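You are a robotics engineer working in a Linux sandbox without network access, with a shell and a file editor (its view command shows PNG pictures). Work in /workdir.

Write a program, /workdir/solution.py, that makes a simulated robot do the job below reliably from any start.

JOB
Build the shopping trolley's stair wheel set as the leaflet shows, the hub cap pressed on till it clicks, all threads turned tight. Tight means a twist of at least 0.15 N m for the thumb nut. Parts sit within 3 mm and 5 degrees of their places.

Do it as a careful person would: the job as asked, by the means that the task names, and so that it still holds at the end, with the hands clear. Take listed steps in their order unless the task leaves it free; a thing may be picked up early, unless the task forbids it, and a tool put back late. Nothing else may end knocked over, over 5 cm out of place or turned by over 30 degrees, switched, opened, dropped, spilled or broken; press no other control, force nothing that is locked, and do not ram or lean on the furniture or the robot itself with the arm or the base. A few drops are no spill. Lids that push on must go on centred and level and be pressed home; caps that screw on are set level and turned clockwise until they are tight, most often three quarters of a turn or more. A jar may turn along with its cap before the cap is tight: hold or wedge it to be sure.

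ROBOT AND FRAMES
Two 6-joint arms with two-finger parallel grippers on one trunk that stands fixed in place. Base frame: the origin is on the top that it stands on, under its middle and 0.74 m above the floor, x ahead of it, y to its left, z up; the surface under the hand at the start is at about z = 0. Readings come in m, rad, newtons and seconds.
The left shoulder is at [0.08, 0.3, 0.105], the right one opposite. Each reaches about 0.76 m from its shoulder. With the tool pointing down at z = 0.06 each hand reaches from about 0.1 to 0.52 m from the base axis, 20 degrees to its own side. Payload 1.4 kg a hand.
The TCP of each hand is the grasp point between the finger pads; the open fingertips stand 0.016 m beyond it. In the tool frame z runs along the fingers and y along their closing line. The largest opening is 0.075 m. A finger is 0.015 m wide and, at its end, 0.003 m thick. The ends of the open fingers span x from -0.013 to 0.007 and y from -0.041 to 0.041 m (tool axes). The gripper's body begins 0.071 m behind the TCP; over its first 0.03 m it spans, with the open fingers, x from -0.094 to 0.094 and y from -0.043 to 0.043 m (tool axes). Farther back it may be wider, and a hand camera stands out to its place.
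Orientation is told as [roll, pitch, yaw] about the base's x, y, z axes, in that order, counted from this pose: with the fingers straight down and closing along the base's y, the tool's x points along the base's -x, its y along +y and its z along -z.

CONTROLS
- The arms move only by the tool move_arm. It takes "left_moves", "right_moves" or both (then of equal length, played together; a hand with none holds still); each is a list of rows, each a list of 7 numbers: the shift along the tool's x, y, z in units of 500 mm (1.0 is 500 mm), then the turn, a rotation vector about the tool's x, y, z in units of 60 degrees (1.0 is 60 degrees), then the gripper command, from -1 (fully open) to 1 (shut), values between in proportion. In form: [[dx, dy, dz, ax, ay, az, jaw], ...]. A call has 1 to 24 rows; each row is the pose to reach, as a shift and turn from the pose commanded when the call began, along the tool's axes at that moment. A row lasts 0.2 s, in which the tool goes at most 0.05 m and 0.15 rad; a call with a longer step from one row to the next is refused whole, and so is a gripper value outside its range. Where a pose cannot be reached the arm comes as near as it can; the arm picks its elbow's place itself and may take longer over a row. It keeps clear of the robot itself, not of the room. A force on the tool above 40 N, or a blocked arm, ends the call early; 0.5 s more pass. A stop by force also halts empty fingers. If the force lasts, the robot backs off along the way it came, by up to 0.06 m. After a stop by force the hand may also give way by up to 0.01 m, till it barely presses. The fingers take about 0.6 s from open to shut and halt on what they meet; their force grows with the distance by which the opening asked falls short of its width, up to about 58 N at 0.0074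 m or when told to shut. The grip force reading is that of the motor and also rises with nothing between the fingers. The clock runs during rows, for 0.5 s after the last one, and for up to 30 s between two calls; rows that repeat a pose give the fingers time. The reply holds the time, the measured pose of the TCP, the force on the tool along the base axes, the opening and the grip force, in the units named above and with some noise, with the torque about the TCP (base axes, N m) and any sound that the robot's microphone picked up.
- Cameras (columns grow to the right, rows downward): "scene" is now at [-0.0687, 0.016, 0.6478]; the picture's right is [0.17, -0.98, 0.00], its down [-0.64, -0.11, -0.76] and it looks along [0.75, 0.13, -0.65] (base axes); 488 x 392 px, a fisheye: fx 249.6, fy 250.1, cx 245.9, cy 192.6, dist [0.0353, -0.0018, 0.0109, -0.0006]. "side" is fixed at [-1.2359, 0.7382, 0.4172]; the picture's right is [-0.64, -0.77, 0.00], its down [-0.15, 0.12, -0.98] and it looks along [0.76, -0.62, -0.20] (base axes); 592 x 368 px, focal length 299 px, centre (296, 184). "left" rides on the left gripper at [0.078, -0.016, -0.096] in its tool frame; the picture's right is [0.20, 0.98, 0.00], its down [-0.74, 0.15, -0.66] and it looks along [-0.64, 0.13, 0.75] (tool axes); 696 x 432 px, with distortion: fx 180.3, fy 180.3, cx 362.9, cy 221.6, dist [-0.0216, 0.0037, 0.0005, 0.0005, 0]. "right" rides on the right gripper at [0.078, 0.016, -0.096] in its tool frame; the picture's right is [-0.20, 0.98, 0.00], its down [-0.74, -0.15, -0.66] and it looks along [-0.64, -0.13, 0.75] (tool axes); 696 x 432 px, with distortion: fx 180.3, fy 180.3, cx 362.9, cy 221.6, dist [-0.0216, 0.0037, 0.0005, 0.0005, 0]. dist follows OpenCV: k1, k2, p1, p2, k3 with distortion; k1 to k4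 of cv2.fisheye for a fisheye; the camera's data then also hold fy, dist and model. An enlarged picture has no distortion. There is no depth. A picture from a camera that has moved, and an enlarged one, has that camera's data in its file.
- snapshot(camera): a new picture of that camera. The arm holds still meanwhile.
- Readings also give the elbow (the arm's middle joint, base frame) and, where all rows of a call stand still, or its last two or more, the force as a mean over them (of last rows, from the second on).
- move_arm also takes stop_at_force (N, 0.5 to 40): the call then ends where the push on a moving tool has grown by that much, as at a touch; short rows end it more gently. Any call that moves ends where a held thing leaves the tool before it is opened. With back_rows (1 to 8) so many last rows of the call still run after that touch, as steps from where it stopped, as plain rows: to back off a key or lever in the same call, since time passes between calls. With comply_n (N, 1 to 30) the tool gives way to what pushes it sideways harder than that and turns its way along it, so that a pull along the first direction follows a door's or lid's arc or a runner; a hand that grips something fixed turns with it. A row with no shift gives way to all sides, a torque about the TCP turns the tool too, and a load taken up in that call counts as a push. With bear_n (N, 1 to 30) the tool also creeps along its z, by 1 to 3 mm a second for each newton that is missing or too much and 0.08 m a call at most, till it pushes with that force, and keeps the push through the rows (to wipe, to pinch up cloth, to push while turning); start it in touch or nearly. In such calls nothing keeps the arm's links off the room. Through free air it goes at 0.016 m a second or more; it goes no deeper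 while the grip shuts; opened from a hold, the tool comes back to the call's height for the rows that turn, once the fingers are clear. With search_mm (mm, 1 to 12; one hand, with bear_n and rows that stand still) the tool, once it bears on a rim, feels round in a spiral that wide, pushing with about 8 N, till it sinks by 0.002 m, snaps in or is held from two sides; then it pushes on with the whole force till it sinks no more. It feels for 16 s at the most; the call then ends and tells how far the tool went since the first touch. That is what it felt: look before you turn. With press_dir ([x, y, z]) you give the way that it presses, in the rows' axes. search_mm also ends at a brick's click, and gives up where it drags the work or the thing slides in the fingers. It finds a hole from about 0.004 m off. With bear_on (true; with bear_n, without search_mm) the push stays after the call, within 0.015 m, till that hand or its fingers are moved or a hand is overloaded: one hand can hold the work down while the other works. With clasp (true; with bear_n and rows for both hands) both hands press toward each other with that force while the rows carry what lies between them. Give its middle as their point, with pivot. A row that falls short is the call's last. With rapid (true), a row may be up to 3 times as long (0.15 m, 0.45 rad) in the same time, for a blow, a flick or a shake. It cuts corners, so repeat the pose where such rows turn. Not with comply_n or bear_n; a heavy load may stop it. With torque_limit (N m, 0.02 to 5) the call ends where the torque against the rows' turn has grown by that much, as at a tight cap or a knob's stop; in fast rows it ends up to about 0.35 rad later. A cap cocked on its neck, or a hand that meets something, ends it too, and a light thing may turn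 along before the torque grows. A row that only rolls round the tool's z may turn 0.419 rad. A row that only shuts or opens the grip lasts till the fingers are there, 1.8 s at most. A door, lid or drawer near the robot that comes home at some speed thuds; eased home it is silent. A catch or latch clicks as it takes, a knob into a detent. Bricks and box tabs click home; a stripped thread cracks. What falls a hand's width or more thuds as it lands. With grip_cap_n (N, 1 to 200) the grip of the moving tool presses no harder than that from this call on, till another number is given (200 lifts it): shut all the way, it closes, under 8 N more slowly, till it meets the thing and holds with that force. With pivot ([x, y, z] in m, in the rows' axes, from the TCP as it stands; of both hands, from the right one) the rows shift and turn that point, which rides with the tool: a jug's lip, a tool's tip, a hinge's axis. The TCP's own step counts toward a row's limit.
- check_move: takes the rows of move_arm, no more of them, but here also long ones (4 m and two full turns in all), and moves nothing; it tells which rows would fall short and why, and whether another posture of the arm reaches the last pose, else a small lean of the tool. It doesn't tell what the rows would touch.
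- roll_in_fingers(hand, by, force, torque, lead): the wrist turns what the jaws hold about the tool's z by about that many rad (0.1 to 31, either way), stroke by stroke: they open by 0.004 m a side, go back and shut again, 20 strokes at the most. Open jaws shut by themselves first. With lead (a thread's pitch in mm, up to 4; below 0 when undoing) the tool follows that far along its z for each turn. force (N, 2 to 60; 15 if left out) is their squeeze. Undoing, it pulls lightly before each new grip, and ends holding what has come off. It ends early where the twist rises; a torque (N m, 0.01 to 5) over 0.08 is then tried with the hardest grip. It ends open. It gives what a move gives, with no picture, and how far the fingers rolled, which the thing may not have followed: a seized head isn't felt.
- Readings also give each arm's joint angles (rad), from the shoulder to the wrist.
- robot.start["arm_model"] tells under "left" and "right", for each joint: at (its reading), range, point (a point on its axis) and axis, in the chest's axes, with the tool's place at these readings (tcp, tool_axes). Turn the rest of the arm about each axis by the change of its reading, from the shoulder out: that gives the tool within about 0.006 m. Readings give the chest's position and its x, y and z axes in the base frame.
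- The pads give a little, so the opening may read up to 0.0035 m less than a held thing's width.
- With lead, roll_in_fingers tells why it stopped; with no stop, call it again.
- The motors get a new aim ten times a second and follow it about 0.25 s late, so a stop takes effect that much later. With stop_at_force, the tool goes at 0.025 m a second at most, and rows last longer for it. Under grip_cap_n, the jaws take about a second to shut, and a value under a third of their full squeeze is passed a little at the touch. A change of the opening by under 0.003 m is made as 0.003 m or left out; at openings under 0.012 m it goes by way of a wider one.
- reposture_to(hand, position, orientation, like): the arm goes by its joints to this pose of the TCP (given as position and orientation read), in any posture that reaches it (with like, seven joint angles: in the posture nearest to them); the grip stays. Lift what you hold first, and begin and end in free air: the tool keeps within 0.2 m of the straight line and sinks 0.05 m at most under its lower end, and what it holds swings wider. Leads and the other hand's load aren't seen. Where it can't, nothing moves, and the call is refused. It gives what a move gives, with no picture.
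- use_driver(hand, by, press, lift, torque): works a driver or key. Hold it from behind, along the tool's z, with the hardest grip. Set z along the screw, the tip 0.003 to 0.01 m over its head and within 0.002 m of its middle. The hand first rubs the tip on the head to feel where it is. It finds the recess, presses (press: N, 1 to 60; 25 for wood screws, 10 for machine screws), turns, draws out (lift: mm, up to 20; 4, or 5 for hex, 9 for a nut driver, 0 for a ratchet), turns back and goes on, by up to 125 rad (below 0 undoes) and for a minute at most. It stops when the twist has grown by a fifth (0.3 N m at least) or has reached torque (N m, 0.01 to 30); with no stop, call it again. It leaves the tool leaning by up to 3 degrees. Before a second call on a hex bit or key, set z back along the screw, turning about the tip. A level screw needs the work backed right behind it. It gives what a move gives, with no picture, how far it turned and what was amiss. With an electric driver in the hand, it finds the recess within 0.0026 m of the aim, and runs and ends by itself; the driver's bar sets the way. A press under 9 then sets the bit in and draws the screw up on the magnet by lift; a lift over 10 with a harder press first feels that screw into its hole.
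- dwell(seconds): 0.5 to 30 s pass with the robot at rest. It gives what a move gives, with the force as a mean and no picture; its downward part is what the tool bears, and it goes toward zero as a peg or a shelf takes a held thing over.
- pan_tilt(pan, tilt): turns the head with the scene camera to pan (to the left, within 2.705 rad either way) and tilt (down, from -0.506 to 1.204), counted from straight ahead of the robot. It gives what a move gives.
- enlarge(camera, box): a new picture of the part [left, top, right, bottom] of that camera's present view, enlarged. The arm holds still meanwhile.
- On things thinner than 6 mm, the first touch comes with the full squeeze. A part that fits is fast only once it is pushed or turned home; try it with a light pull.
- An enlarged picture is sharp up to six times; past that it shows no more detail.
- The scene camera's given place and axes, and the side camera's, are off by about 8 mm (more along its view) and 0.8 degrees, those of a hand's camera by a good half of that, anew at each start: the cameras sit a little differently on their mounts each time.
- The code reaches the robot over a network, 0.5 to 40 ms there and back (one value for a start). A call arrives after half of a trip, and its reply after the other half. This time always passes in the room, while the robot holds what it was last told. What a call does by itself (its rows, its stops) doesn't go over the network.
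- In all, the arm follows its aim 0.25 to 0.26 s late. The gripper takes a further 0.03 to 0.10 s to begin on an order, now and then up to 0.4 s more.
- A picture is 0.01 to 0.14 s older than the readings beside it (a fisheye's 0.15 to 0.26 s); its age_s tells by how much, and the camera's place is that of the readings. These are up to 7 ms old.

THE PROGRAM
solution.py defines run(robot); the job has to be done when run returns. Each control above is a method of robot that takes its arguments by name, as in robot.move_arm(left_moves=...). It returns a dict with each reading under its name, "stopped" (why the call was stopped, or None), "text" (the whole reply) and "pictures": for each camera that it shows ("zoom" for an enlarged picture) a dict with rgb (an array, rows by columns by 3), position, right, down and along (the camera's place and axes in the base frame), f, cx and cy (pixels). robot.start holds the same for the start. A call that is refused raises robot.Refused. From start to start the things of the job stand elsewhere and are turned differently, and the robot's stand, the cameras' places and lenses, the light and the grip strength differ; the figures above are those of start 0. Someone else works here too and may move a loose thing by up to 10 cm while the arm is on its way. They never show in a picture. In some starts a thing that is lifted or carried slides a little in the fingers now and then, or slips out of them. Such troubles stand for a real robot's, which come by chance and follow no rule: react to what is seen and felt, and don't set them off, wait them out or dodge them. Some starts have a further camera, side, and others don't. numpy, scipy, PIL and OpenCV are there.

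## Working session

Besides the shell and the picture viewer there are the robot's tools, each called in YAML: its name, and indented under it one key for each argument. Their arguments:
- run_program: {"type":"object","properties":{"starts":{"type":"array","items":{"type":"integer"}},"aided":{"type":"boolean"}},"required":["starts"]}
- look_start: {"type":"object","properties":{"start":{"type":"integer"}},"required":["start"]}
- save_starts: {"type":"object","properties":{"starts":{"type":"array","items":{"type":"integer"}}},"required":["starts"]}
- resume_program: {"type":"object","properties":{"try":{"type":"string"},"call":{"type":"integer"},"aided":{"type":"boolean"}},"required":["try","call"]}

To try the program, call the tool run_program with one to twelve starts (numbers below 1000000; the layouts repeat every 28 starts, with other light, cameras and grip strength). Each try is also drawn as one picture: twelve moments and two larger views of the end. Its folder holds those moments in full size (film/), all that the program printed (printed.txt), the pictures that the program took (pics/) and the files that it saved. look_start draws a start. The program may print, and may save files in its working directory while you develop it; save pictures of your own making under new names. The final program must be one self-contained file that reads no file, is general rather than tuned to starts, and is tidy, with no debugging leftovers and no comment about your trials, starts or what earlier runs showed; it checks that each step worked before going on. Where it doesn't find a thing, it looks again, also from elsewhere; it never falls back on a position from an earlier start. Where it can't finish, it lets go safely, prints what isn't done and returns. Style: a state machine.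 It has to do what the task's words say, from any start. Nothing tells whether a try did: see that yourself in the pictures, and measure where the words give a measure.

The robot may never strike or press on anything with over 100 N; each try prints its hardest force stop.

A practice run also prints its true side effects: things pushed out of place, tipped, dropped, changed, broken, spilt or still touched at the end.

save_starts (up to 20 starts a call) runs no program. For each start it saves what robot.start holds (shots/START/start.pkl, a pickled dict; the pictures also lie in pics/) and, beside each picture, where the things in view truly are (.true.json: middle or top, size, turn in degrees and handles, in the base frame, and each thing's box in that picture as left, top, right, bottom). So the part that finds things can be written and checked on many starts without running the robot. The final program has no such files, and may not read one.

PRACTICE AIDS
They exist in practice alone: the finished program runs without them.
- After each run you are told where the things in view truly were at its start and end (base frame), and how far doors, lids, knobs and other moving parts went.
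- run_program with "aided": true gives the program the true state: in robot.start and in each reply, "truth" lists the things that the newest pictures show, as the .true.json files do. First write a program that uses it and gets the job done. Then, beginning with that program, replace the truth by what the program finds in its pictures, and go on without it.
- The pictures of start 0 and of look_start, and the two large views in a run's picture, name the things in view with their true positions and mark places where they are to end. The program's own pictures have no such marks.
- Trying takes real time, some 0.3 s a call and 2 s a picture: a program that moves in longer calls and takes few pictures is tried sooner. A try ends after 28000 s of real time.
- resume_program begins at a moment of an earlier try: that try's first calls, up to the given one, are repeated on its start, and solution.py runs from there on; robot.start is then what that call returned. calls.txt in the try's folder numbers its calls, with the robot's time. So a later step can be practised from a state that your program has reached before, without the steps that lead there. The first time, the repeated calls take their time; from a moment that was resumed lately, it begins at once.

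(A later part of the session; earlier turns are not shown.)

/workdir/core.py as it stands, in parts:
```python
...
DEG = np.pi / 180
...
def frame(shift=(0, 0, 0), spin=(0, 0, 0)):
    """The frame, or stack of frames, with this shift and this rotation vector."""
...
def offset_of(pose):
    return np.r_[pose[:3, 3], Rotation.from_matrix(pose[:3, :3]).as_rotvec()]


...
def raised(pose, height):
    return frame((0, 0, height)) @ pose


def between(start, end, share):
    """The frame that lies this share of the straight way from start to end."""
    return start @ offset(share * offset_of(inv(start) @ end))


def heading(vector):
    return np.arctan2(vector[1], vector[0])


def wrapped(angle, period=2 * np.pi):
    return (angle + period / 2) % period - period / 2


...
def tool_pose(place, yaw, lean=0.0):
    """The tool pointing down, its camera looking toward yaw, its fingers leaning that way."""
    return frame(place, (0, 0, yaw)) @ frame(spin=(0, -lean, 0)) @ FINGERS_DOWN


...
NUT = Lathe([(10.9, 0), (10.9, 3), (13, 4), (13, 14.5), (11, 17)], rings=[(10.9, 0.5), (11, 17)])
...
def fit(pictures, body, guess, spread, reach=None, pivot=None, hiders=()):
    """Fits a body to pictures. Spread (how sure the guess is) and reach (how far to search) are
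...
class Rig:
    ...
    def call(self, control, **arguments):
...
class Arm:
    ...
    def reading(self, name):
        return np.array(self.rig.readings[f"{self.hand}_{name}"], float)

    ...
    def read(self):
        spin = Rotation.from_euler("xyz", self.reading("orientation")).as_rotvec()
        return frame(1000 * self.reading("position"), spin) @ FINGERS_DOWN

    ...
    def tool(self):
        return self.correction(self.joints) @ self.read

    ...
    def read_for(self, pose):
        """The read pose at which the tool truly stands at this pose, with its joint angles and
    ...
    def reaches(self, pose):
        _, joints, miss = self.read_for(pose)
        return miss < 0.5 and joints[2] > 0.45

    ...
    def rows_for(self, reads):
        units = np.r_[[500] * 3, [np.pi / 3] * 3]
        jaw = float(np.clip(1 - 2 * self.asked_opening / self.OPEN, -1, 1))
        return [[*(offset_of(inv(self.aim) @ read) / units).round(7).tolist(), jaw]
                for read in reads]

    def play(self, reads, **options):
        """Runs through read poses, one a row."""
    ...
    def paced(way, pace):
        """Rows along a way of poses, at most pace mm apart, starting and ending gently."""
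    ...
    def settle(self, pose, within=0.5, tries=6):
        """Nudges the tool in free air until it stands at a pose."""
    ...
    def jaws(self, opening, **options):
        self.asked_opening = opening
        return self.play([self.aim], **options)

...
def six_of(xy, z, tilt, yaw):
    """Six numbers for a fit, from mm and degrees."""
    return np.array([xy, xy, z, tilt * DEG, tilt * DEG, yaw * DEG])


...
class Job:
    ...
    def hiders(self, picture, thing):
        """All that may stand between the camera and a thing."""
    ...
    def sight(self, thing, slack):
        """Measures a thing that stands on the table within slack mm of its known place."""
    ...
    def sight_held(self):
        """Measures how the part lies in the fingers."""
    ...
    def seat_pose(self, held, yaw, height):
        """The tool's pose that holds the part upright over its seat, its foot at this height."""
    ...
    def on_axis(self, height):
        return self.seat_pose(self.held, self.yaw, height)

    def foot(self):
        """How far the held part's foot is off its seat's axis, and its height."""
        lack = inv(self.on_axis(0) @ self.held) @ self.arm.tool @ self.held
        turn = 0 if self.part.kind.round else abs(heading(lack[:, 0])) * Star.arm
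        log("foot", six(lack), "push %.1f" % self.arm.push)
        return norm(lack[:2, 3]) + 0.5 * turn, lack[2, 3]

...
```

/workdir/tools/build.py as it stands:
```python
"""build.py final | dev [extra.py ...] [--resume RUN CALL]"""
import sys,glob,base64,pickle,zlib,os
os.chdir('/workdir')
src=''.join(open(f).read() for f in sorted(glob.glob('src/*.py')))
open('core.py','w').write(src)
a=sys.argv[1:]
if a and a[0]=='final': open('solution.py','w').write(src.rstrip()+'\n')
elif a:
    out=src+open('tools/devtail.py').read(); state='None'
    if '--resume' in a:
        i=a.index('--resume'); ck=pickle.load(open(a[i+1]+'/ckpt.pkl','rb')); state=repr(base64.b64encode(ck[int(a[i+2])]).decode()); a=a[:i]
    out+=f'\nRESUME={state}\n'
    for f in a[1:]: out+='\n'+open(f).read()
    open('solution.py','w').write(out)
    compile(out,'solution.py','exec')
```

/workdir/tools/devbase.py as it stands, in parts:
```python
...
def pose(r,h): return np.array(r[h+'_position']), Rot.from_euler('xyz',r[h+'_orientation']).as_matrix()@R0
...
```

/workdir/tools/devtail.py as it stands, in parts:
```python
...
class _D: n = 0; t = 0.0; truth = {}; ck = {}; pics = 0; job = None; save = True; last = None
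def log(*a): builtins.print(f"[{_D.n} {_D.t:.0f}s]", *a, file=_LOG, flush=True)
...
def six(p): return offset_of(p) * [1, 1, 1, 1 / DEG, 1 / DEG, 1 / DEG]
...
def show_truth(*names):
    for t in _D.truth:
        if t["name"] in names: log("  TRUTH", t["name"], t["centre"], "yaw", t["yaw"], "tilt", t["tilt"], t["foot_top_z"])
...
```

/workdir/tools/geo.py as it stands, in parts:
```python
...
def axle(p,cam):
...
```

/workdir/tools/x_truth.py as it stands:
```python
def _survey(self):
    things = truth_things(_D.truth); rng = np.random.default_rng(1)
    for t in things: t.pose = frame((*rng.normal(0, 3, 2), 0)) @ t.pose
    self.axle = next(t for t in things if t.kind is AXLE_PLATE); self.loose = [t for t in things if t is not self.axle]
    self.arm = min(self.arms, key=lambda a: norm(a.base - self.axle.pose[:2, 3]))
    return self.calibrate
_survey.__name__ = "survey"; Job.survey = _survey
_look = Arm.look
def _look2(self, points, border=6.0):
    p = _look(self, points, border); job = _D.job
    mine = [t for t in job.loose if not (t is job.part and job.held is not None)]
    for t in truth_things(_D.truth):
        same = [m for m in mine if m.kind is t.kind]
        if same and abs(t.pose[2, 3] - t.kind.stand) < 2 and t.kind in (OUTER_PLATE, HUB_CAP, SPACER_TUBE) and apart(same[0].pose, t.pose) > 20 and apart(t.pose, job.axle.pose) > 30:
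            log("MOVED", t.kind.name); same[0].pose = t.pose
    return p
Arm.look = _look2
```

resume_program:
  try: "015_start5"
  call: 374
  aided: true

```text
start 5: the program ran to its end; ended at 481 s after 9 calls; force stops 0; side effects: none; picture: runs/016_start5/film.png
truly, at the start (base frame, m): axle plate middle [0.26, 0.314, 0.032], turned -86.0 degrees; spacer tube middle [0.262, 0.021, 0.033], turned 178.0 degrees; brass bush middle [0.266, 0.171, 0.033], turned 178.0 degrees; trolley wheel middle [0.261, 0.44, 0.02], turned -176.0 degrees; brass bush middle [0.265, 0.123, 0.033], turned 178.0 degrees; trolley wheel middle [0.149, 0.601, 0.02], turned 151.0 degrees; brass bush middle [0.264, 0.075, 0.033], turned 178.0 degrees; trolley wheel middle [0.36, 0.556, 0.02], turned 149.0 degrees; outer plate middle [0.377, 0.103, 0.01], turned -82.0 degrees; thumb nut middle [0.399, 0.343, 0.009], turned -164.0 degrees; thumb nut middle [0.41, 0.278, 0.009], turned 145.0 degrees; thumb nut middle [0.38, 0.438, 0.009], turned 158.0 degrees; hub cap middle [0.306, -0.055, 0.008], turned -170.0 degrees; centre post middle [0.42, -0.305, 0.04], turned 180.0 degrees; flan mould middle [0.35, -0.26, 0.025], turned 180.0 degrees; carrying knob middle [0.43, -0.22, 0.011], turned -180.0 degrees
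truly, at the end (base frame, m): axle plate middle [0.263, 0.319, 0.032], turned -82.0 degrees; spacer tube middle [0.248, 0.316, 0.028], turned -119.0 degrees; trolley wheel middle [0.307, 0.324, 0.027], turned 155.0 degrees; trolley wheel middle [0.21, 0.364, 0.028], turned 102.0 degrees; trolley wheel middle [0.225, 0.261, 0.027], turned 97.0 degrees; outer plate middle [0.262, 0.319, 0.059], turned -82.0 degrees; thumb nut middle [0.307, 0.325, 0.072], turned 121.0 degrees; thumb nut middle [0.41, 0.278, 0.009], turned 145.0 degrees; thumb nut middle [0.38, 0.438, 0.009], turned 158.0 degrees; hub cap middle [0.306, -0.055, 0.008], turned -170.0 degrees; centre post middle [0.42, -0.305, 0.04], turned 180.0 degrees; flan mould middle [0.35, -0.26, 0.025], turned 180.0 degrees; carrying knob middle [0.43, -0.22, 0.011], turned -180.0 degrees; flan mould middle [0.35, -0.17, 0.025], turned 180.0 degrees; flan mould middle [0.26, -0.26, 0.025], turned 180.0 degrees; flan carrier base middle [0.31, -0.42, 0.011], turned -90.0 degrees
```

```bash
cd /workdir; sed 's/ sd \[.*//' runs/016_start5/dev.txt | cut -c1-520
```

```text
[374 0s] STATE screw thumb nut
[375 365s]     move_arm 2  [305.3 315.3  81.9] F [-2.1, -0.8, 2.3] M [0.07, -0.07, -0.03] w 24.9 26.2  
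[376 425s]     roll_in_fingers  {'hand': 'left', 'by': 6.3, 'force': 15, 'torque': 0.2, 'lead': 1.25} [303.1 313.5  74.6] F [1.1, 0.5, 0.3] M [-0.01, -0.03, 0.02] w 74.4 0.0  fingers rolled: 1.78 | strokes: 4
[376 425s] TEXT ['fingers rolled: 1.78', 'strokes: 4'] [-0.049, -0.049, -2.147] [0.091, -0.115, 0.0, 2.129, 1.194, 1.55, -2.058]
[377 425s]   fit 1 sight<screw match 0.81 n 413 step [ 1.41  1.47  0.02  0.33 -0.07  0.15]
[377 425s]   TRUTH axle plate [0.261, 0.315, 0.032] yaw -86.0 tilt 0 [0.0, 0.064]
[377 425s] {'name': 'thumb nut', 'centre': [0.306, 0.318, 0.072], 'size': [0.026, 0.026, 0.017], 'yaw': 100.0, 'tilt': 0, 'foot_top_z': [0.063, 0.08]}
[378 476s]     roll_in_fingers  {'hand': 'left', 'by': 6.3, 'force': 15, 'torque': 0.2, 'lead': 1.25} [301.8 304.7  70.1] F [-1.4, 0.4, -0.1] M [0.04, -0.03, 0.0] w 0.0 0.0 the grip shut on nothing fingers rolled: 0.0 | strokes: 0 | stopped: the grip shut on nothing
[378 476s] TEXT ['fingers rolled: 0.0', 'strokes: 0', 'stopped: the grip shut on nothing'] [-0.045, -0.019, -2.199] [0.147, -0.138, 0.0, 2.171, 1.157, 1.576, -2.053]
[379 476s]   fit 2 sight<screw match 0.60 n 361 step [ 1.67  2.4   0.29  0.26 -0.05  3.81]
[379 476s]   TRUTH axle plate [0.263, 0.319, 0.032] yaw -82.0 tilt 0 [0.0, 0.064]
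[379 476s] {'name': 'thumb nut', 'centre': [0.307, 0.325, 0.072], 'size': [0.026, 0.026, 0.017], 'yaw': 121.0, 'tilt': 0, 'foot_top_z': [0.063, 0.08]}
[380 479s]     roll_in_fingers  {'hand': 'left', 'by': 6.3, 'force': 15, 'torque': 0.2, 'lead': 1.25} [301.9 304.7  70.2] F [0.0, -0.7, -1.0] M [0.0, 0.03, -0.03] w 0.0 0.0 the jaws are shut, and hold nothing fingers rolled: 0.0 | strokes: 0 | stopped: the jaws are shut, and hold nothing
[380 479s] TEXT ['fingers rolled: 0.0', 'strokes: 0', 'stopped: the jaws are shut, and hold nothing'] [-0.045, -0.019, -2.199] [0.147, -0.138, 0.0, 2.171, 1.157, 1.576, -2.053]
[381 479s]   fit 3 sight<screw match 0.59 n 349 step [-0.07  0.03  0.4   0.25 -0.04  0.01]
[381 479s]   TRUTH axle plate [0.263, 0.319, 0.032] yaw -82.0 tilt 0 [0.0, 0.064]
[381 479s] {'name': 'thumb nut', 'centre': [0.307, 0.325, 0.072], 'size': [0.026, 0.026, 0.017], 'yaw': 121.0, 'tilt': 0, 'foot_top_z': [0.063, 0.08]}
[382 481s]     roll_in_fingers  {'hand': 'left', 'by': 6.3, 'force': 15, 'torque': 0.2, 'lead': 1.25} [301.9 304.7  70.2] F [-0.6, 0.5, -0.3] M [0.0, -0.01, 0.01] w 0.0 0.0 the jaws are shut, and hold nothing fingers rolled: 0.0 | strokes: 0 | stopped: the jaws are shut, and hold nothing
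[382 481s] TEXT ['fingers rolled: 0.0', 'strokes: 0', 'stopped: the jaws are shut, and hold nothing'] [-0.045, -0.019, -2.199] [0.147, -0.138, 0.0, 2.171, 1.157, 1.576, -2.053]
[383 481s]   fit 4 sight<screw match 0.61 n 364 step [ 0.1  -0.    0.34  0.27 -0.03  0.  ]
[383 481s]   TRUTH axle plate [0.263, 0.319, 0.032] yaw -82.0 tilt 0 [0.0, 0.064]
[383 481s] {'name': 'thumb nut', 'centre': [0.307, 0.325, 0.072], 'size': [0.026, 0.026, 0.017], 'yaw': 121.0, 'tilt': 0, 'foot_top_z': [0.063, 0.08]}
[383 481s] cpu 2.87480367 real 687.9454236030579 calls 9
```

```bash
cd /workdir
cat > /tmp/x3.py <<'E'
DEV_BUDGET=170; DEV_MINUTES=40
def nut_truth():
    for t in _D.truth:
        if t["name"] == "thumb nut" and t["centre"][2] > 0.03: log("  NUT", t["centre"], t["yaw"], t["tilt"], t["foot_top_z"]); r = t
    show_truth("axle plate"); return r
def screw(self):
    arm = self.arm; part = self.part; seat = self.steps[0][1]
    for r_, z_ in ((109, 80), (125, 80), (140, 80), (160, 80), (109, 48), (125, 48), (140, 48), (160, 48)):
        poses = [tool_pose((*(arm.base + (r_, 0)), z_), y) for y in np.arange(-2.0, 2.01, 0.25)]
        ok = [arm.reaches(p) for p in poses]
        t = self.rig.call("check_move", left_moves=arm.rows_for([arm.read_for(p)[0] for p in poses[:9]][::-1]))["text"]
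        t2 = self.rig.call("check_move", left_moves=arm.rows_for([arm.read_for(p)[0] for p in poses[8:]]))["text"]
        log("RANGE", r_, z_, "".join("x" if o else "." for o in ok), "\n   neg:", t[:500].replace("\n", " | "), "\n   pos:", t2[:500].replace("\n", " | "))
    bearing = arm.bearing(self.axle.pose @ seat); height = self.foot()[1]; yaw = self.yaw; total = 0
    def turn(a, b, h0, h1, **o):
        n = int(np.ceil(abs(a - b) / 0.146)); reads = [arm.read_for(self.seat_pose(self.held, y, h))[0] for y, h in zip(np.linspace(a, b, n + 1), np.linspace(h0, h1, n + 1))][1:]
        first = arm.paced([arm.aim, arm.read_for(self.seat_pose(self.held, a, h0))[0]], 6.0)
        r = arm.play(first + reads, **o)
    for k in range(14):
        step = yaw - (bearing - 1.6)
        try: turn(yaw, bearing - 1.6, height - 2.5, height - 2.5 - step * 1.25 / 6.28, torque_limit=0.12)
        except Trouble as e: log("STOP", e, arm.joints); self.sight(self.axle, 6); nut_truth(); break
        total += step; self.yaw = bearing - 1.6
        height = self.foot()[1]
        self.sight_held(); self.sight(self.axle, 4); t = nut_truth(); log("TOTAL", total, self.foot())
        height = 1000 * t["centre"][2] - 8.5 if abs(height - (1000 * t["centre"][2] - 8.5)) > 1.5 else height
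        if t["foot_top_z"][0] <= 0.0565: break
        arm.jaws(38)
        turn(bearing - 1.6, bearing + 1.6, height, height); self.yaw = yaw = bearing + 1.6
        arm.settle(self.on_axis(height), 0.7, 3)
        arm.jaws(0, grip_cap_n=15)
    return None
Job.screw = screw
E
python3 tools/build.py dev tools/x_truth.py /tmp/x3.py --resume runs/015_start5 374
```

```text
(no output)
```

resume_program:
  try: "015_start5"
  call: 374
  aided: true

```text
start 5: the program ran to its end; ended at 369 s after 18 calls; force stops 0; side effects: stair nut0 is still touched; picture: runs/017_start5/film.png
truly, at the start (base frame, m): axle plate middle [0.26, 0.314, 0.032], turned -86.0 degrees; spacer tube middle [0.262, 0.021, 0.033], turned 178.0 degrees; brass bush middle [0.266, 0.171, 0.033], turned 178.0 degrees; trolley wheel middle [0.261, 0.44, 0.02], turned -176.0 degrees; brass bush middle [0.265, 0.123, 0.033], turned 178.0 degrees; trolley wheel middle [0.149, 0.601, 0.02], turned 151.0 degrees; brass bush middle [0.264, 0.075, 0.033], turned 178.0 degrees; trolley wheel middle [0.36, 0.556, 0.02], turned 149.0 degrees; outer plate middle [0.377, 0.103, 0.01], turned -82.0 degrees; thumb nut middle [0.399, 0.343, 0.009], turned -164.0 degrees; thumb nut middle [0.41, 0.278, 0.009], turned 145.0 degrees; thumb nut middle [0.38, 0.438, 0.009], turned 158.0 degrees; hub cap middle [0.306, -0.055, 0.008], turned -170.0 degrees; centre post middle [0.42, -0.305, 0.04], turned 180.0 degrees; flan mould middle [0.35, -0.26, 0.025], turned 180.0 degrees; carrying knob middle [0.43, -0.22, 0.011], turned -180.0 degrees
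truly, at the end (base frame, m): axle plate middle [0.262, 0.314, 0.032], turned -87.0 degrees; spacer tube middle [0.247, 0.313, 0.028], turned -124.0 degrees; trolley wheel middle [0.307, 0.317, 0.027], turned 152.0 degrees; trolley wheel middle [0.213, 0.364, 0.028], turned 98.0 degrees; brass bush middle [0.22, 0.26, 0.028], turned -147.0 degrees; trolley wheel middle [0.221, 0.26, 0.027], turned 94.0 degrees; outer plate middle [0.262, 0.315, 0.059], turned -86.0 degrees; thumb nut middle [0.306, 0.317, 0.072], turned 114.0 degrees; thumb nut middle [0.41, 0.278, 0.009], turned 145.0 degrees; thumb nut middle [0.38, 0.438, 0.009], turned 158.0 degrees; hub cap middle [0.306, -0.055, 0.008], turned -170.0 degrees; centre post middle [0.42, -0.305, 0.04], turned 180.0 degrees; flan mould middle [0.35, -0.26, 0.025], turned 180.0 degrees; carrying knob middle [0.43, -0.22, 0.011], turned -180.0 degrees; flan mould middle [0.35, -0.17, 0.025], turned 180.0 degrees; flan mould middle [0.26, -0.26, 0.025], turned 180.0 degrees
```

```bash
cd /workdir; sed 's/ sd \[.*//' runs/017_start5/dev.txt | grep -v "  check:" | cut -c1-420
```

```text
[374 0s] STATE screw thumb nut
[376 0s] RANGE 109 80 xxxxxxxxxxxxxxxxx 
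   neg: left hand would fall short: row 1, 2, 3, 4, 5, 6, 7, 8, 9 (row 1: the arm would meet the robot's body; short by 0.02 m and 0.017 rad; no clear posture reaches the last pose from here; it does with the tool turned by [0.105, 0.244, 0.0] rad about the base axes) 
   pos: left hand would fall short: row 1, 2, 9 (row 1: the arm would meet the robot's body; short by 0.02 m and 0.017 rad; no clear posture reaches the last pose from here; it does with the tool turned by [-0.105, 0.244, 0.0] rad about the base axes)
[378 0s] RANGE 125 80 xxxxxxxxxxxxxxxxx 
   neg: left hand would fall short: row 2, 3, 4, 5, 6, 7, 8, 9 (row 2: the arm would meet the robot's body; short by 0.002 m and 0.244 rad; another posture of the arm reaches the last pose) 
   pos: every row is in reach
[380 0s] RANGE 140 80 xxxxxxxxxxxxxxxxx 
   neg: every row is in reach 
   pos: every row is in reach
[382 0s] RANGE 160 80 xxxxxxxxxxxxxxxxx 
   neg: every row is in reach 
   pos: every row is in reach
[384 0s] RANGE 109 48 xxxxxxxxxxxxxxxxx 
   neg: left hand would fall short: row 1, 2, 3, 4, 5, 6, 7, 8, 9 (row 1: the arm would meet the robot's body; short by 0.046 m and 0.017 rad; no clear posture reaches the last pose from here; it does with the tool turned by [0.105, 0.244, 0.0] rad about the base axes) 
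   pos: left hand would fall short: row 1, 2, 3, 6, 7, 8, 9 (row 1: the arm would meet the robot's body; short by 0.046 m and 0.017 rad; no clear posture reaches the last pose from here; it does with the tool turned by [-0.105, 0.244, 0.0] rad about the base axes)
[386 0s] RANGE 125 48 xxxxxxxxxxxxxxxxx 
   neg: left hand would fall short: row 1, 2, 3, 4, 5, 6, 7, 8, 9 (row 1: the arm would meet the robot's body; short by 0.031 m and 0.017 rad; no clear posture reaches the last pose from here; it does with the tool turned by [0.105, 0.244, 0.0] rad about the base axes) 
   pos: left hand would fall short: row 1, 2 (row 1: the arm would meet the robot's body; short by 0.031 m and 0.017 rad; no clear posture reaches the last pose from here; it does with the tool turned by [-0.244, 0.087, 0.0] rad about the base axes)
[388 0s] RANGE 140 48 xxxxxxxxxxxxxxxxx 
   neg: left hand would fall short: row 1, 2, 3, 4, 5, 6, 7, 8, 9 (row 1: the arm would meet the robot's body; short by 0.016 m and 0.017 rad; another posture of the arm reaches the last pose) 
   pos: left hand would fall short: row 1, 2 (row 1: the arm would meet the robot's body; short by 0.016 m and 0.017 rad; another posture of the arm reaches the last pose)
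[390 0s] RANGE 160 48 xxxxxxxxxxxxxxxxx 
   neg: left hand would fall short: row 2, 3, 4, 5, 6, 7, 8, 9 (row 2: the arm would meet the robot's body; short by 0.0 m and 0.192 rad; another posture of the arm reaches the last pose) 
   pos: every row is in reach
[390 0s] foot [-0.34  0.61 62.77  0.43 -0.04  0.04] push 9.5
[391 369s]     move_arm 13 {'torque_limit': 0.12} [305.5 318.1  79.3] F [0.8, -0.6, -0.3] M [-0.02, 0.13, 0.0] w 24.9 32.1 stopped in row 13 (left hand): the torque grew by the amount asked; the commanded pose is now the measured one stopped in row 13 (left hand): the torque grew by the amount asked; the commanded pose is now the measured one
[391 369s] STOP the left arm stopped short: stopped in row 13 (left hand): the torque grew by the amount asked; the commanded pose is now the measured one [ 0.1   0.    2.01  1.18  1.58 -1.25]
[392 369s]   fit 1 sight<screw match 0.91 n 512 step [ 0.84  1.38  0.03  0.15 -0.08  0.28]
[392 369s]   NUT [0.306, 0.317, 0.072] 114.0 0 [0.063, 0.08]
[392 369s]   TRUTH axle plate [0.262, 0.314, 0.032] yaw -87.0 tilt 0 [0.0, 0.064]
[392 369s] cpu 1.995863712 real 27.384973526000977 calls 18
```

```bash
cd /workdir; cat > /tmp/x3.py <<'E'
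DEV_BUDGET=120; DEV_MINUTES=20
def nut_truth():
    for t in _D.truth:
        if t["name"] == "thumb nut" and t["centre"][2] > 0.03: r = t
        if t["name"] == "axle plate": a = t
    log("  NUT", r["centre"], r["yaw"], r["tilt"], r["foot_top_z"], "AXLE", a["centre"], a["yaw"]); return r, a
def nut_height(self):
    seat = self.steps[0][1]; part = self.part
    part.pose = self.axle.pose @ raised(seat, self.nut - 56)
    picture = self.sight(self.axle, 4)
    found = fit([picture], part.body, self.axle.pose @ raised(seat, self.nut - 56), six_of(0.2, 2, 0.5, 0.01), six_of(0, 3, 0, 0), hiders=self.hiders(picture, part))
    self.nut = (inv(self.axle.pose) @ found.pose)[2, 3]; log("NUT HEIGHT %.2f" % self.nut)
def screw(self):
    arm = self.arm; part = self.part; seat = self.steps[0][1]
    bearing = arm.bearing(self.axle.pose @ seat); self.nut = self.foot()[1]; yaw = self.yaw; total = 0; held = self.held
    def turn(a, b, h0, h1, **o):
        n = int(np.ceil(abs(a - b) / 0.146)); reads = [arm.read_for(self.seat_pose(held, y, h))[0] for y, h in zip(np.linspace(a, b, n + 1), np.linspace(h0, h1, n + 1))][1:]
        first = arm.paced([arm.aim, arm.read_for(self.seat_pose(held, a, h0))[0]], 6.0)
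        r = arm.play(first + reads, **o)
        lack = inv(self.seat_pose(held, b, h1) @ held) @ arm.tool @ held; log("  lack", six(lack))
    for k in range(12):
        n = 2
        ys = np.linspace(yaw, bearing - 1.6, n + 1)
        for a, b in zip(ys, ys[1:]): turn(a, b, self.nut - 2.5, self.nut - 2.5)
        total += yaw - ys[-1]; log("TOTAL", total)
        arm.jaws(38); self.held = None
        turn(bearing - 1.6, bearing, self.nut, self.nut)
        nut_height(self); t, a = nut_truth()
        turn(bearing, bearing + 1.6, self.nut, self.nut); self.yaw = yaw = bearing + 1.6
        if t["foot_top_z"][0] <= 0.0565 or abs(a["yaw"] + 87) > 6: break
        arm.settle(self.seat_pose(held, yaw, self.nut), 0.7, 2)
        arm.jaws(0, grip_cap_n=15)
    return None
Job.screw = screw
E
python3 tools/build.py dev tools/x_truth.py /tmp/x3.py --resume runs/015_start5 374
```

```text
(no output)
```

resume_program:
  try: "015_start5"
  call: 374
  aided: true

```text
start 5: the program ran to its end; ended at 550 s after 94 calls; force stops 0; side effects: none; picture: runs/018_start5/film.png
truly, at the start (base frame, m): axle plate middle [0.26, 0.314, 0.032], turned -86.0 degrees; spacer tube middle [0.262, 0.021, 0.033], turned 178.0 degrees; brass bush middle [0.266, 0.171, 0.033], turned 178.0 degrees; trolley wheel middle [0.261, 0.44, 0.02], turned -176.0 degrees; brass bush middle [0.265, 0.123, 0.033], turned 178.0 degrees; trolley wheel middle [0.149, 0.601, 0.02], turned 151.0 degrees; brass bush middle [0.264, 0.075, 0.033], turned 178.0 degrees; trolley wheel middle [0.36, 0.556, 0.02], turned 149.0 degrees; outer plate middle [0.377, 0.103, 0.01], turned -82.0 degrees; thumb nut middle [0.399, 0.343, 0.009], turned -164.0 degrees; thumb nut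 middle [0.41, 0.278, 0.009], turned 145.0 degrees; thumb nut middle [0.38, 0.438, 0.009], turned 158.0 degrees; hub cap middle [0.306, -0.055, 0.008], turned -170.0 degrees; centre post middle [0.42, -0.305, 0.04], turned 180.0 degrees; flan mould middle [0.35, -0.26, 0.025], turned 180.0 degrees; carrying knob middle [0.43, -0.22, 0.011], turned -180.0 degrees
truly, at the end (base frame, m): axle plate middle [0.253, 0.314, 0.032], turned -88.0 degrees; spacer tube middle [0.238, 0.313, 0.028], turned -125.0 degrees; trolley wheel middle [0.299, 0.316, 0.027], turned 151.0 degrees; trolley wheel middle [0.206, 0.364, 0.028], turned 97.0 degrees; brass bush middle [0.21, 0.26, 0.028], turned -147.0 degrees; trolley wheel middle [0.211, 0.26, 0.027], turned 93.0 degrees; outer plate middle [0.254, 0.314, 0.059], turned -88.0 degrees; thumb nut middle [0.298, 0.316, 0.065], turned -73.0 degrees; thumb nut middle [0.41, 0.278, 0.009], turned 145.0 degrees; thumb nut middle [0.38, 0.438, 0.009], turned 158.0 degrees; hub cap middle [0.306, -0.055, 0.008], turned -170.0 degrees; centre post middle [0.42, -0.305, 0.04], turned 180.0 degrees; flan mould middle [0.35, -0.26, 0.025], turned 180.0 degrees; carrying knob middle [0.43, -0.22, 0.011], turned -180.0 degrees; flan mould middle [0.35, -0.17, 0.025], turned 180.0 degrees; flan mould middle [0.26, -0.26, 0.025], turned 180.0 degrees
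```

```bash
cd /workdir; sed 's/ sd \[.*//' runs/018_start5/dev.txt | grep -v "  check:" | grep -v "fit " | sed 's/move_arm//' | cut -c1-130 | head -70; grep -E "NUT|TOTAL|cpu" runs/018_start5/dev.txt | cut -c1-120
```

```text
[374 0s] STATE screw thumb nut
[374 0s] foot [-0.34  0.61 62.77  0.43 -0.04  0.04] push 9.5
[375 366s]      8  [305.6 316.3  80.6] F [1.9, 0.1, 3.0] M [-0.09, 0.0, 0.04] w 24.9 25.7  
[375 366s]   lack [-0.61  0.15  2.47  0.16  0.39  0.63]
[376 368s]      7  [306.4 317.1  78.7] F [1.2, 0.8, 2.8] M [-0.11, 0.06, 0.04] w 24.6 32.1  
[376 368s]   lack [-1.22 -0.38  2.17 -0.07  0.44  0.65]
[376 368s] TOTAL 1.6052454352014283
[377 369s]      1  [306.4 317.   78.6] F [2.8, -0.4, 1.0] M [0.0, 0.02, 0.04] w 37.8 0.1  
[378 372s]      12  [303.9 314.   81.4] F [2.9, -0.2, 0.6] M [0.06, 0.09, 0.01] w 37.8 0.0  
[378 372s]   lack [ 0.33 -1.49 -0.17  0.12  0.21 -0.58]
[379 372s] NUT HEIGHT 63.01
[379 372s]   NUT [0.306, 0.317, 0.072] 105.0 0 [0.063, 0.08] AXLE [0.262, 0.314, 0.032] -87.0
[380 376s]      12  [306.8 312.5  79.9] F [3.7, 1.5, 1.1] M [-0.03, 0.03, -0.08] w 37.8 0.0  
[380 376s]   lack [ 0.06 -0.72 -0.69  0.09  0.07 -0.54]
[381 377s]      2  [306.3 313.4  80. ] F [1.4, 0.0, -0.2] M [0.0, 0.0, -0.03] w 37.8 0.1  
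[382 379s]      1 {'grip_cap_n': 15} [306.9 313.8  80.1] F [1.8, -1.0, -0.1] M [0.03, 0.03, 0.03] w 25.2 13.2  
[383 382s]      12  [306.6 314.2  80.5] F [2.8, 1.8, 2.0] M [-0.12, 0.0, 0.07] w 24.9 12.1  
[383 382s]   lack [ 1.44  0.69  1.38  0.52 -0.23  0.51]
[384 385s]      12  [305.9 316.4  77.7] F [3.7, -0.9, 3.6] M [0.0, 0.06, 0.06] w 24.9 11.7  
[384 385s]   lack [0.09 1.02 1.02 0.55 0.06 0.56]
[384 385s] TOTAL 4.805245435201428
[385 386s]      1  [305.5 316.2  76.9] F [1.0, 0.1, 0.5] M [-0.04, 0.05, 0.03] w 37.8 0.1  
[386 388s]      12  [304.5 314.7  81. ] F [2.3, -1.2, 1.0] M [-0.02, 0.04, -0.07] w 37.8 0.1  
[386 388s]   lack [ 0.44 -1.36 -0.7   0.16  0.09 -0.35]
[387 388s] NUT HEIGHT 62.30
[387 388s]   NUT [0.306, 0.317, 0.071] -73.0 0 [0.062, 0.079] AXLE [0.261, 0.314, 0.032] -87.0
[388 392s]      12  [306.1 313.4  79.4] F [3.9, 1.1, 1.8] M [0.01, 0.04, -0.03] w 37.8 0.0  
[388 392s]   lack [ 0.22  0.33 -0.77  0.13 -0.05 -0.42]
[389 394s]      1 {'grip_cap_n': 15} [306.6 313.4  79.2] F [0.6, 0.4, -0.2] M [0.01, -0.06, 0.02] w 24.9 10.6  
[390 397s]      12  [306.  313.7  79.8] F [2.8, 0.6, 1.0] M [0.07, 0.0, 0.09] w 24.9 10.1  
[390 397s]   lack [ 1.92  0.58  1.08  0.47 -0.57  0.63]
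[391 400s]      12  [305.5 315.6  76.9] F [3.9, -0.1, 2.7] M [-0.09, 0.2, 0.05] w 24.9 10.0  
[391 400s]   lack [0.   1.8  0.66 0.58 0.23 0.38]
[391 400s] TOTAL 8.005245435201427
[392 401s]      1  [305.5 315.8  76.7] F [-0.2, -0.6, 0.3] M [0.02, 0.0, 0.04] w 37.8 0.0  
[393 404s]      12  [303.1 315.1  80.3] F [0.3, -0.8, -0.6] M [0.04, -0.06, -0.05] w 37.8 0.0  
[393 404s]   lack [-0.28 -2.09 -1.01 -0.    0.18 -0.3 ]
[394 404s] NUT HEIGHT 61.70
[394 404s]   NUT [0.305, 0.317, 0.07] 107.0 0 [0.062, 0.079] AXLE [0.261, 0.314, 0.032] -87.0
[395 407s]      12  [305.4 312.5  78.6] F [4.2, 2.2, 0.6] M [-0.05, -0.03, -0.04] w 37.8 0.1  
[395 407s]   lack [ 0.33 -0.17 -1.17  0.09  0.07 -0.54]
[396 408s]      2  [305.3 312.8  78.7] F [0.8, -0.3, -0.1] M [0.02, 0.03, -0.03] w 37.8 0.1  
[397 409s]      2  [304.4 312.7  80.6] F [0.2, 0.2, -0.2] M [0.01, -0.02, -0.01] w 37.8 0.0  
[398 411s]      1 {'grip_cap_n': 15} [305.7 312.8  80.8] F [0.5, -0.7, -0.3] M [0.05, -0.04, 0.01] w 24.9 10.8  
[399 414s]      12  [304.7 313.9  81.1] F [-2.0, 1.3, 1.3] M [-0.04, -0.08, 0.07] w 24.9 9.5  
[399 414s]   lack [ 1.1   0.36  2.78  0.37 -0.44  0.51]
[400 416s]      12  [304.7 316.3  78.4] F [4.0, -0.4, 3.8] M [-0.03, 0.15, 0.11] w 24.9 10.4  
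[400 416s]   lack [-0.42  0.57  2.59  0.22  0.52  0.29]
[400 416s] TOTAL 11.205245435201427
[401 417s]      1  [304.6 316.6  78.2] F [1.0, 0.1, 1.3] M [-0.01, 0.09, 0.02] w 38.1 0.1  
[402 420s]      12  [302.5 313.9  79.8] F [-4.5, -0.5, -1.3] M [-0.03, -0.08, -0.08] w 38.1 0.1  
[402 420s]   lack [ 0.52 -1.98 -1.14 -0.11  0.19 -0.47]
[403 420s] NUT HEIGHT 60.97
[403 420s]   NUT [0.305, 0.316, 0.07] -73.0 0 [0.061, 0.078] AXLE [0.26, 0.314, 0.032] -87.0
[404 424s]      12  [305.  311.8  78.3] F [0.2, -0.1, 0.1] M [0.01, -0.03, -0.06] w 38.1 0.0  
[404 424s]   lack [ 0.85 -0.14 -0.65  0.13  0.06 -0.31]
[405 425s]      2  [304.2 311.6  79.1] F [0.7, 0.3, 0.1] M [0.02, -0.05, 0.0] w 38.1 0.0  
[406 426s]      1 {'grip_cap_n': 15} [304.6 311.4  78.6] F [0.8, 0.5, -0.2] M [0.0, 0.01, 0.01] w 25.2 11.8  
[407 429s]      12  [302.7 314.   79.4] F [-1.1, 0.2, -0.5] M [-0.1, 0.02, 0.04] w 24.9 11.0  
[407 429s]   lack [-0.14 -0.56  1.85  0.25 -0.13  0.39]
[408 432s]      12  [303.1 317.   76.6] F [3.0, -1.2, 2.7] M [0.09, -0.03, 0.09] w 24.9 10.7  
[408 432s]   lack [ 0.12 -1.19  1.48  0.04  0.02  0.64]
[408 432s] TOTAL 14.405245435201426
[409 433s]      1  [302.5 316.6  75.1] F [1.3, -0.6, -0.4] M [0.0, 0.01, 0.03] w 38.1 0.1  
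[410 436s]      12  [302.1 312.6  79.3] F [-4.5, -1.3, -2.2] M [-0.03, 0.06, -0.05] w 38.1 0.0  
[410 436s]   lack [ 1.13 -1.49 -0.76  0.16  0.08 -0.64]
[411 436s] NUT HEIGHT 60.19
[411 436s]   NUT [0.303, 0.316, 0.069] 108.0 0 [0.061, 0.078] AXLE [0.259, 0.314, 0.032] -87.0
[412 440s]      12  [304.  312.7  77.6] F [1.5, -0.9, 0.9] M [0.03, 0.1, -0.03] w 38.1 0.1  
[412 440s]   lack [ 0.45 -0.1  -0.58  0.08 -0.04 -0.54]
[376 368s] TOTAL 1.6052454352014283
[379 372s] NUT HEIGHT 63.01
[379 372s]   NUT [0.306, 0.317, 0.072] 105.0 0 [0.063, 0.08] AXLE [0.262, 0.314, 0.032] -87.0
[384 385s] TOTAL 4.805245435201428
[387 388s] NUT HEIGHT 62.30
[387 388s]   NUT [0.306, 0.317, 0.071] -73.0 0 [0.062, 0.079] AXLE [0.261, 0.314, 0.032] -87.0
[391 400s] TOTAL 8.005245435201427
[394 404s] NUT HEIGHT 61.70
[394 404s]   NUT [0.305, 0.317, 0.07] 107.0 0 [0.062, 0.079] AXLE [0.261, 0.314, 0.032] -87.0
[400 416s] TOTAL 11.205245435201427
[403 420s] NUT HEIGHT 60.97
[403 420s]   NUT [0.305, 0.316, 0.07] -73.0 0 [0.061, 0.078] AXLE [0.26, 0.314, 0.032] -87.0
[408 432s] TOTAL 14.405245435201426
[411 436s] NUT HEIGHT 60.19
[411 436s]   NUT [0.303, 0.316, 0.069] 108.0 0 [0.061, 0.078] AXLE [0.259, 0.314, 0.032] -87.0
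[416 448s] TOTAL 17.605245435201425
[419 452s] NUT HEIGHT 59.77
[419 452s]   NUT [0.303, 0.316, 0.068] -73.0 0 [0.06, 0.077] AXLE [0.258, 0.314, 0.032] -87.0
[423 463s] TOTAL 20.805245435201424
[426 467s] NUT HEIGHT 59.15
[426 467s]   NUT [0.302, 0.316, 0.068] 107.0 0 [0.059, 0.076] AXLE [0.257, 0.314, 0.032] -87.0
[431 479s] TOTAL 24.005245435201424
[434 482s] NUT HEIGHT 58.40
[434 482s]   NUT [0.301, 0.316, 0.067] -74.0 0 [0.059, 0.076] AXLE [0.257, 0.314, 0.032] -87.0
[439 495s] TOTAL 27.205245435201423
[442 498s] NUT HEIGHT 57.69
[442 498s]   NUT [0.301, 0.316, 0.067] 107.0 0 [0.058, 0.075] AXLE [0.256, 0.314, 0.032] -87.0
[447 510s] TOTAL 30.405245435201422
[450 514s] NUT HEIGHT 57.33
[450 514s]   NUT [0.3, 0.316, 0.066] -73.0 0 [0.057, 0.074] AXLE [0.255, 0.314, 0.032] -88.0
[456 527s] TOTAL 33.605245435201425
[459 531s] NUT HEIGHT 56.64
[459 531s]   NUT [0.299, 0.316, 0.065] 107.0 0 [0.057, 0.074] AXLE [0.254, 0.314, 0.032] -88.0
[464 543s] TOTAL 36.80524543520143
[467 547s] NUT HEIGHT 56.03
[467 547s]   NUT [0.298, 0.316, 0.065] -73.0 0 [0.056, 0.073] AXLE [0.253, 0.314, 0.032] -88.0
[468 550s] cpu 8.962698615 real 450.2801034450531 calls 94
```

```bash
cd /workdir
cat > /tmp/x3.py <<'E'
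DEV_BUDGET=70; DEV_MINUTES=40
def nut_truth():
    for t in _D.truth:
        if t["name"] == "thumb nut" and t["centre"][2] > 0.03: r = t
        if t["name"] == "axle plate": a = t
    log("  NUT", r["centre"], r["yaw"], r["tilt"], r["foot_top_z"], "AXLE", a["centre"], a["yaw"]); return r, a
def screw(self):
    arm = self.arm; part = self.part; seat = self.steps[0][1]; held = self.held; self.held = None
    arm.aim = arm.read; arm.asked_opening = 38; _D.n = 468
    self.axle.pose = frame((-8, -0.5, 0)) @ self.axle.pose; part.pose = self.axle.pose @ seat
    self.sight(self.axle, 6)
    self.yaw = yaw = heading(-arm.tool[:, 0]); self.nut = 56.0
    arm.settle(self.seat_pose(held, yaw, self.nut), 0.5, 4)
    arm.jaws(0, grip_cap_n=40)
    y0 = heading(self.axle.pose[:, 0])
    def twist(d, sink=0):
        c = arm.read[:3, 3]; ax = arm.read[:3, 2]
        aim = raised(arm.aim @ frame(spin=(0, 0, d)), -sink)
        arm.play([between(arm.aim, aim, 0.5), aim, aim, aim])
        log("   twist lag %.3f" % offset_of(inv(arm.read) @ arm.aim)[5], "yaw %.3f" % heading(-arm.read[:, 0]), "Mz", arm.reading("ft_torque")[2], "push", arm.push)
    def see():
        part.pose = self.axle.pose @ seat
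        self.sight(self.axle, 5); nut_truth(); r = wrapped(heading(self.axle.pose[:, 0]) - y0) / DEG; log("   AXLE TURN %.2f" % r); return r
    for k in range(14):
        twist(0.12, 2 if k == 0 else 0)
        if k % 2 and abs(see()) > 2 or arm.reading("ft_torque")[2] > 0.4: break
    log("PRESS 10"); twist(0, 12); see()
    for k in range(3): twist(0.04); 
    see()
    log("PRESS 22"); twist(0, 14); see()
    for k in range(5):
        twist(0.04); see()
        if arm.reading("ft_torque")[2] > 0.7: break
    return None
Job.screw = screw
E
python3 tools/build.py dev tools/x_truth.py /tmp/x3.py --resume runs/015_start5 374; tail -2 runs/018_start5/calls.txt
```

```text
467 546.9 s enlarge
468 550.5 s move_arm
```

resume_program:
  try: "018_start5"
  call: 468
  aided: true

```text
start 5: the program ran to its end; ended at 588 s after 39 calls; force stops 0; side effects: stair nut0 is still touched; stair outer is still touched; picture: runs/019_start5/film.png
truly, at the start (base frame, m): axle plate middle [0.26, 0.314, 0.032], turned -86.0 degrees; spacer tube middle [0.262, 0.021, 0.033], turned 178.0 degrees; brass bush middle [0.266, 0.171, 0.033], turned 178.0 degrees; trolley wheel middle [0.261, 0.44, 0.02], turned -176.0 degrees; brass bush middle [0.265, 0.123, 0.033], turned 178.0 degrees; trolley wheel middle [0.149, 0.601, 0.02], turned 151.0 degrees; brass bush middle [0.264, 0.075, 0.033], turned 178.0 degrees; trolley wheel middle [0.36, 0.556, 0.02], turned 149.0 degrees; outer plate middle [0.377, 0.103, 0.01], turned -82.0 degrees; thumb nut middle [0.399, 0.343, 0.009], turned -164.0 degrees; thumb nut middle [0.41, 0.278, 0.009], turned 145.0 degrees; thumb nut middle [0.38, 0.438, 0.009], turned 158.0 degrees; hub cap middle [0.306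, -0.055, 0.008], turned -170.0 degrees; centre post middle [0.42, -0.305, 0.04], turned 180.0 degrees; flan mould middle [0.35, -0.26, 0.025], turned 180.0 degrees; carrying knob middle [0.43, -0.22, 0.011], turned -180.0 degrees
truly, at the end (base frame, m): axle plate middle [0.253, 0.315, 0.032], turned -92.0 degrees; spacer tube middle [0.238, 0.315, 0.028], turned -129.0 degrees; trolley wheel middle [0.299, 0.313, 0.027], turned 146.0 degrees; trolley wheel middle [0.209, 0.369, 0.028], turned 92.0 degrees; brass bush middle [0.206, 0.265, 0.028], turned -151.0 degrees; trolley wheel middle [0.207, 0.265, 0.027], turned 88.0 degrees; outer plate middle [0.253, 0.316, 0.058], turned -92.0 degrees; thumb nut middle [0.297, 0.313, 0.064], turned -155.0 degrees; thumb nut middle [0.41, 0.278, 0.009], turned 145.0 degrees; thumb nut middle [0.38, 0.438, 0.009], turned 158.0 degrees; hub cap middle [0.306, -0.055, 0.008], turned -170.0 degrees; centre post middle [0.42, -0.305, 0.04], turned 180.0 degrees; flan mould middle [0.35, -0.26, 0.025], turned 180.0 degrees; carrying knob middle [0.43, -0.22, 0.011], turned -180.0 degrees; flan mould middle [0.35, -0.17, 0.025], turned 180.0 degrees; flan mould middle [0.26, -0.26, 0.025], turned 180.0 degrees
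```

```bash
cd /workdir; sed 's/ sd \[.*//' runs/019_start5/dev.txt | grep -v "  check:" | grep -v "fit " | sed 's/move_arm//' | cut -c1-130 
```

```text
[374 0s] STATE screw thumb nut
[470 552s]      2  [298.6 310.7  74.2] F [2.0, -0.3, 1.0] M [-0.02, 0.03, 0.0] w 37.8 0.0  
[471 553s]      2  [298.5 310.2  74. ] F [-0.1, -0.2, 0.0] M [0.02, 0.01, 0.0] w 37.8 0.1  
[472 554s]      2  [298.2 309.8  74.1] F [-0.5, 0.4, 0.1] M [-0.02, -0.01, -0.04] w 37.8 0.1  
[473 555s]      2  [298.3 309.7  74. ] F [-0.3, -0.5, 0.5] M [0.0, -0.01, -0.01] w 37.8 0.0  
[474 556s]      1 {'grip_cap_n': 40} [298.7 309.7  73.5] F [-2.0, 0.5, -0.2] M [-0.05, -0.05, -0.01] w 24.6 36.0  
[475 557s]      4  [298.6 310.1  73.5] F [-1.5, -0.7, 0.2] M [0.12, -0.02, 0.05] w 24.6 36.3  
[475 557s]    twist lag 0.014 yaw 1.548 Mz 0.05 push 0.2
[476 558s]      4  [298.3 310.   73.6] F [-0.9, 0.1, 0.7] M [0.06, 0.01, 0.06] w 24.6 35.6  
[476 558s]    twist lag 0.019 yaw 1.433 Mz 0.06 push 0.7
[477 558s]   NUT [0.297, 0.316, 0.065] -86.0 0 [0.056, 0.073] AXLE [0.253, 0.314, 0.032] -88.0
[477 558s]    AXLE TURN -0.20
[478 560s]      4  [298.2 309.9  73.8] F [-1.9, 0.3, 0.3] M [0.03, -0.19, 0.05] w 24.6 35.8  
[478 560s]    twist lag 0.021 yaw 1.315 Mz 0.05 push 0.3
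[479 562s]      4  [297.9 309.7  74. ] F [-1.2, 0.5, -0.7] M [0.0, 0.14, 0.05] w 24.6 35.9  
[479 562s]    twist lag 0.022 yaw 1.196 Mz 0.05 push -0.7
[480 562s]   NUT [0.297, 0.316, 0.065] -99.0 0 [0.056, 0.073] AXLE [0.253, 0.314, 0.032] -88.0
[480 562s]    AXLE TURN -0.38
[481 563s]      4  [297.7 310.   74. ] F [-1.7, 1.0, 2.1] M [-0.02, -0.02, 0.06] w 24.6 35.7  
[481 563s]    twist lag 0.018 yaw 1.072 Mz 0.06 push 2.1
[482 565s]      4  [297.3 310.3  74. ] F [-1.0, 0.5, 1.9] M [0.07, -0.12, 0.07] w 24.6 35.8  
[482 565s]    twist lag 0.019 yaw 0.953 Mz 0.07 push 1.9
[483 565s]   NUT [0.297, 0.316, 0.065] -113.0 0 [0.056, 0.073] AXLE [0.253, 0.314, 0.032] -88.0
[483 565s]    AXLE TURN -0.32
[484 566s]      4  [297.1 310.5  74.1] F [-1.6, 0.1, 1.9] M [0.0, -0.08, 0.06] w 24.6 35.9  
[484 566s]    twist lag 0.019 yaw 0.833 Mz 0.06 push 1.9
[485 568s]      4  [296.9 310.7  74.1] F [-1.4, 0.8, 1.5] M [-0.01, -0.05, 0.08] w 24.6 36.0  
[485 568s]    twist lag 0.021 yaw 0.714 Mz 0.08 push 1.5
[486 568s]   NUT [0.297, 0.315, 0.065] -126.0 0 [0.056, 0.073] AXLE [0.253, 0.314, 0.032] -88.0
[486 568s]    AXLE TURN -0.36
[487 570s]      4  [297.2 310.5  74.1] F [-1.2, 0.3, 1.9] M [-0.04, -0.07, 0.09] w 24.6 35.4  
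[487 570s]    twist lag 0.022 yaw 0.595 Mz 0.09 push 1.9
[488 571s]      4  [296.8 309.8  74.1] F [-1.4, -0.3, 1.4] M [0.09, 0.04, 0.09] w 24.6 35.3  
[488 571s]    twist lag 0.034 yaw 0.487 Mz 0.09 push 1.4
[489 571s]   NUT [0.298, 0.314, 0.064] -139.0 0 [0.056, 0.073] AXLE [0.253, 0.314, 0.032] -91.0
[489 571s]    AXLE TURN -3.31
[489 571s] PRESS 10
[490 573s]      4  [296.9 309.8  73.7] F [3.6, 1.6, 11.0] M [0.14, 0.12, 0.12] w 24.6 36.2  
[490 573s]    twist lag 0.033 yaw 0.486 Mz 0.12 push 11.0
[491 573s]   NUT [0.298, 0.314, 0.064] -139.0 0 [0.056, 0.073] AXLE [0.253, 0.314, 0.032] -91.0
[491 573s]    AXLE TURN -3.30
[492 574s]      4  [296.8 310.   73.5] F [0.3, -0.1, 11.2] M [0.2, 0.0, 0.16] w 24.6 35.5  
[492 574s]    twist lag 0.037 yaw 0.450 Mz 0.16 push 11.2
[493 576s]      4  [297.1 310.1  73.5] F [-1.8, 0.3, 10.5] M [0.11, -0.09, 0.18] w 24.6 35.3  
[493 576s]    twist lag 0.040 yaw 0.413 Mz 0.18 push 10.5
[494 577s]      4  [297.  310.2  73.4] F [0.2, 0.9, 10.3] M [0.18, -0.02, 0.18] w 24.6 35.8  
[494 577s]    twist lag 0.035 yaw 0.368 Mz 0.18 push 10.3
[495 577s]   NUT [0.298, 0.314, 0.064] -144.0 0 [0.056, 0.073] AXLE [0.253, 0.315, 0.032] -91.0
[495 577s]    AXLE TURN -3.74
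[495 577s] PRESS 22
[496 579s]      4  [296.9 310.2  72.7] F [2.1, 0.5, 20.7] M [0.27, 0.04, 0.14] w 24.6 35.4  
[496 579s]    twist lag 0.028 yaw 0.361 Mz 0.14 push 20.7
[497 579s]   NUT [0.298, 0.314, 0.064] -144.0 0 [0.056, 0.073] AXLE [0.253, 0.315, 0.032] -91.0
[497 579s]    AXLE TURN -3.76
[498 581s]      4  [296.8 310.2  72.6] F [-0.6, 1.1, 20.1] M [0.27, -0.02, 0.09] w 24.6 36.0  
[498 581s]    twist lag 0.032 yaw 0.325 Mz 0.09 push 20.1
[499 581s]   NUT [0.298, 0.314, 0.064] -146.0 0 [0.056, 0.073] AXLE [0.253, 0.315, 0.032] -91.0
[499 581s]    AXLE TURN -3.85
[500 582s]      4  [296.8 310.2  72.6] F [-1.1, -0.2, 19.9] M [0.3, -0.03, 0.17] w 24.6 35.7  
[500 582s]    twist lag 0.038 yaw 0.291 Mz 0.17 push 19.9
[501 582s]   NUT [0.298, 0.314, 0.064] -148.0 0 [0.056, 0.073] AXLE [0.253, 0.315, 0.032] -91.0
[501 582s]    AXLE TURN -3.94
[502 584s]      4  [296.7 310.4  72.6] F [-1.1, 0.2, 19.5] M [0.3, -0.07, 0.15] w 24.6 35.5  
[502 584s]    twist lag 0.042 yaw 0.255 Mz 0.15 push 19.5
[503 584s]   NUT [0.298, 0.314, 0.064] -150.0 0 [0.056, 0.073] AXLE [0.253, 0.315, 0.032] -92.0
[503 584s]    AXLE TURN -4.03
[504 586s]      4  [296.6 310.3  72.5] F [-0.5, 0.6, 18.8] M [0.29, 0.0, 0.2] w 24.6 35.7  
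[504 586s]    twist lag 0.042 yaw 0.215 Mz 0.2 push 18.8
[505 586s]   NUT [0.298, 0.313, 0.064] -152.0 0 [0.056, 0.073] AXLE [0.253, 0.315, 0.032] -92.0
[505 586s]    AXLE TURN -4.15
[506 588s]      4  [296.5 310.2  72.5] F [0.1, 0.6, 20.3] M [0.3, 0.0, 0.21] w 24.6 35.5  
[506 588s]    twist lag 0.043 yaw 0.176 Mz 0.21 push 20.3
[507 588s]   NUT [0.297, 0.313, 0.064] -155.0 0 [0.056, 0.073] AXLE [0.253, 0.315, 0.032] -92.0
[507 588s]    AXLE TURN -4.92
[507 588s] cpu 7.366031588 real 599.0201997756958 calls 39
```

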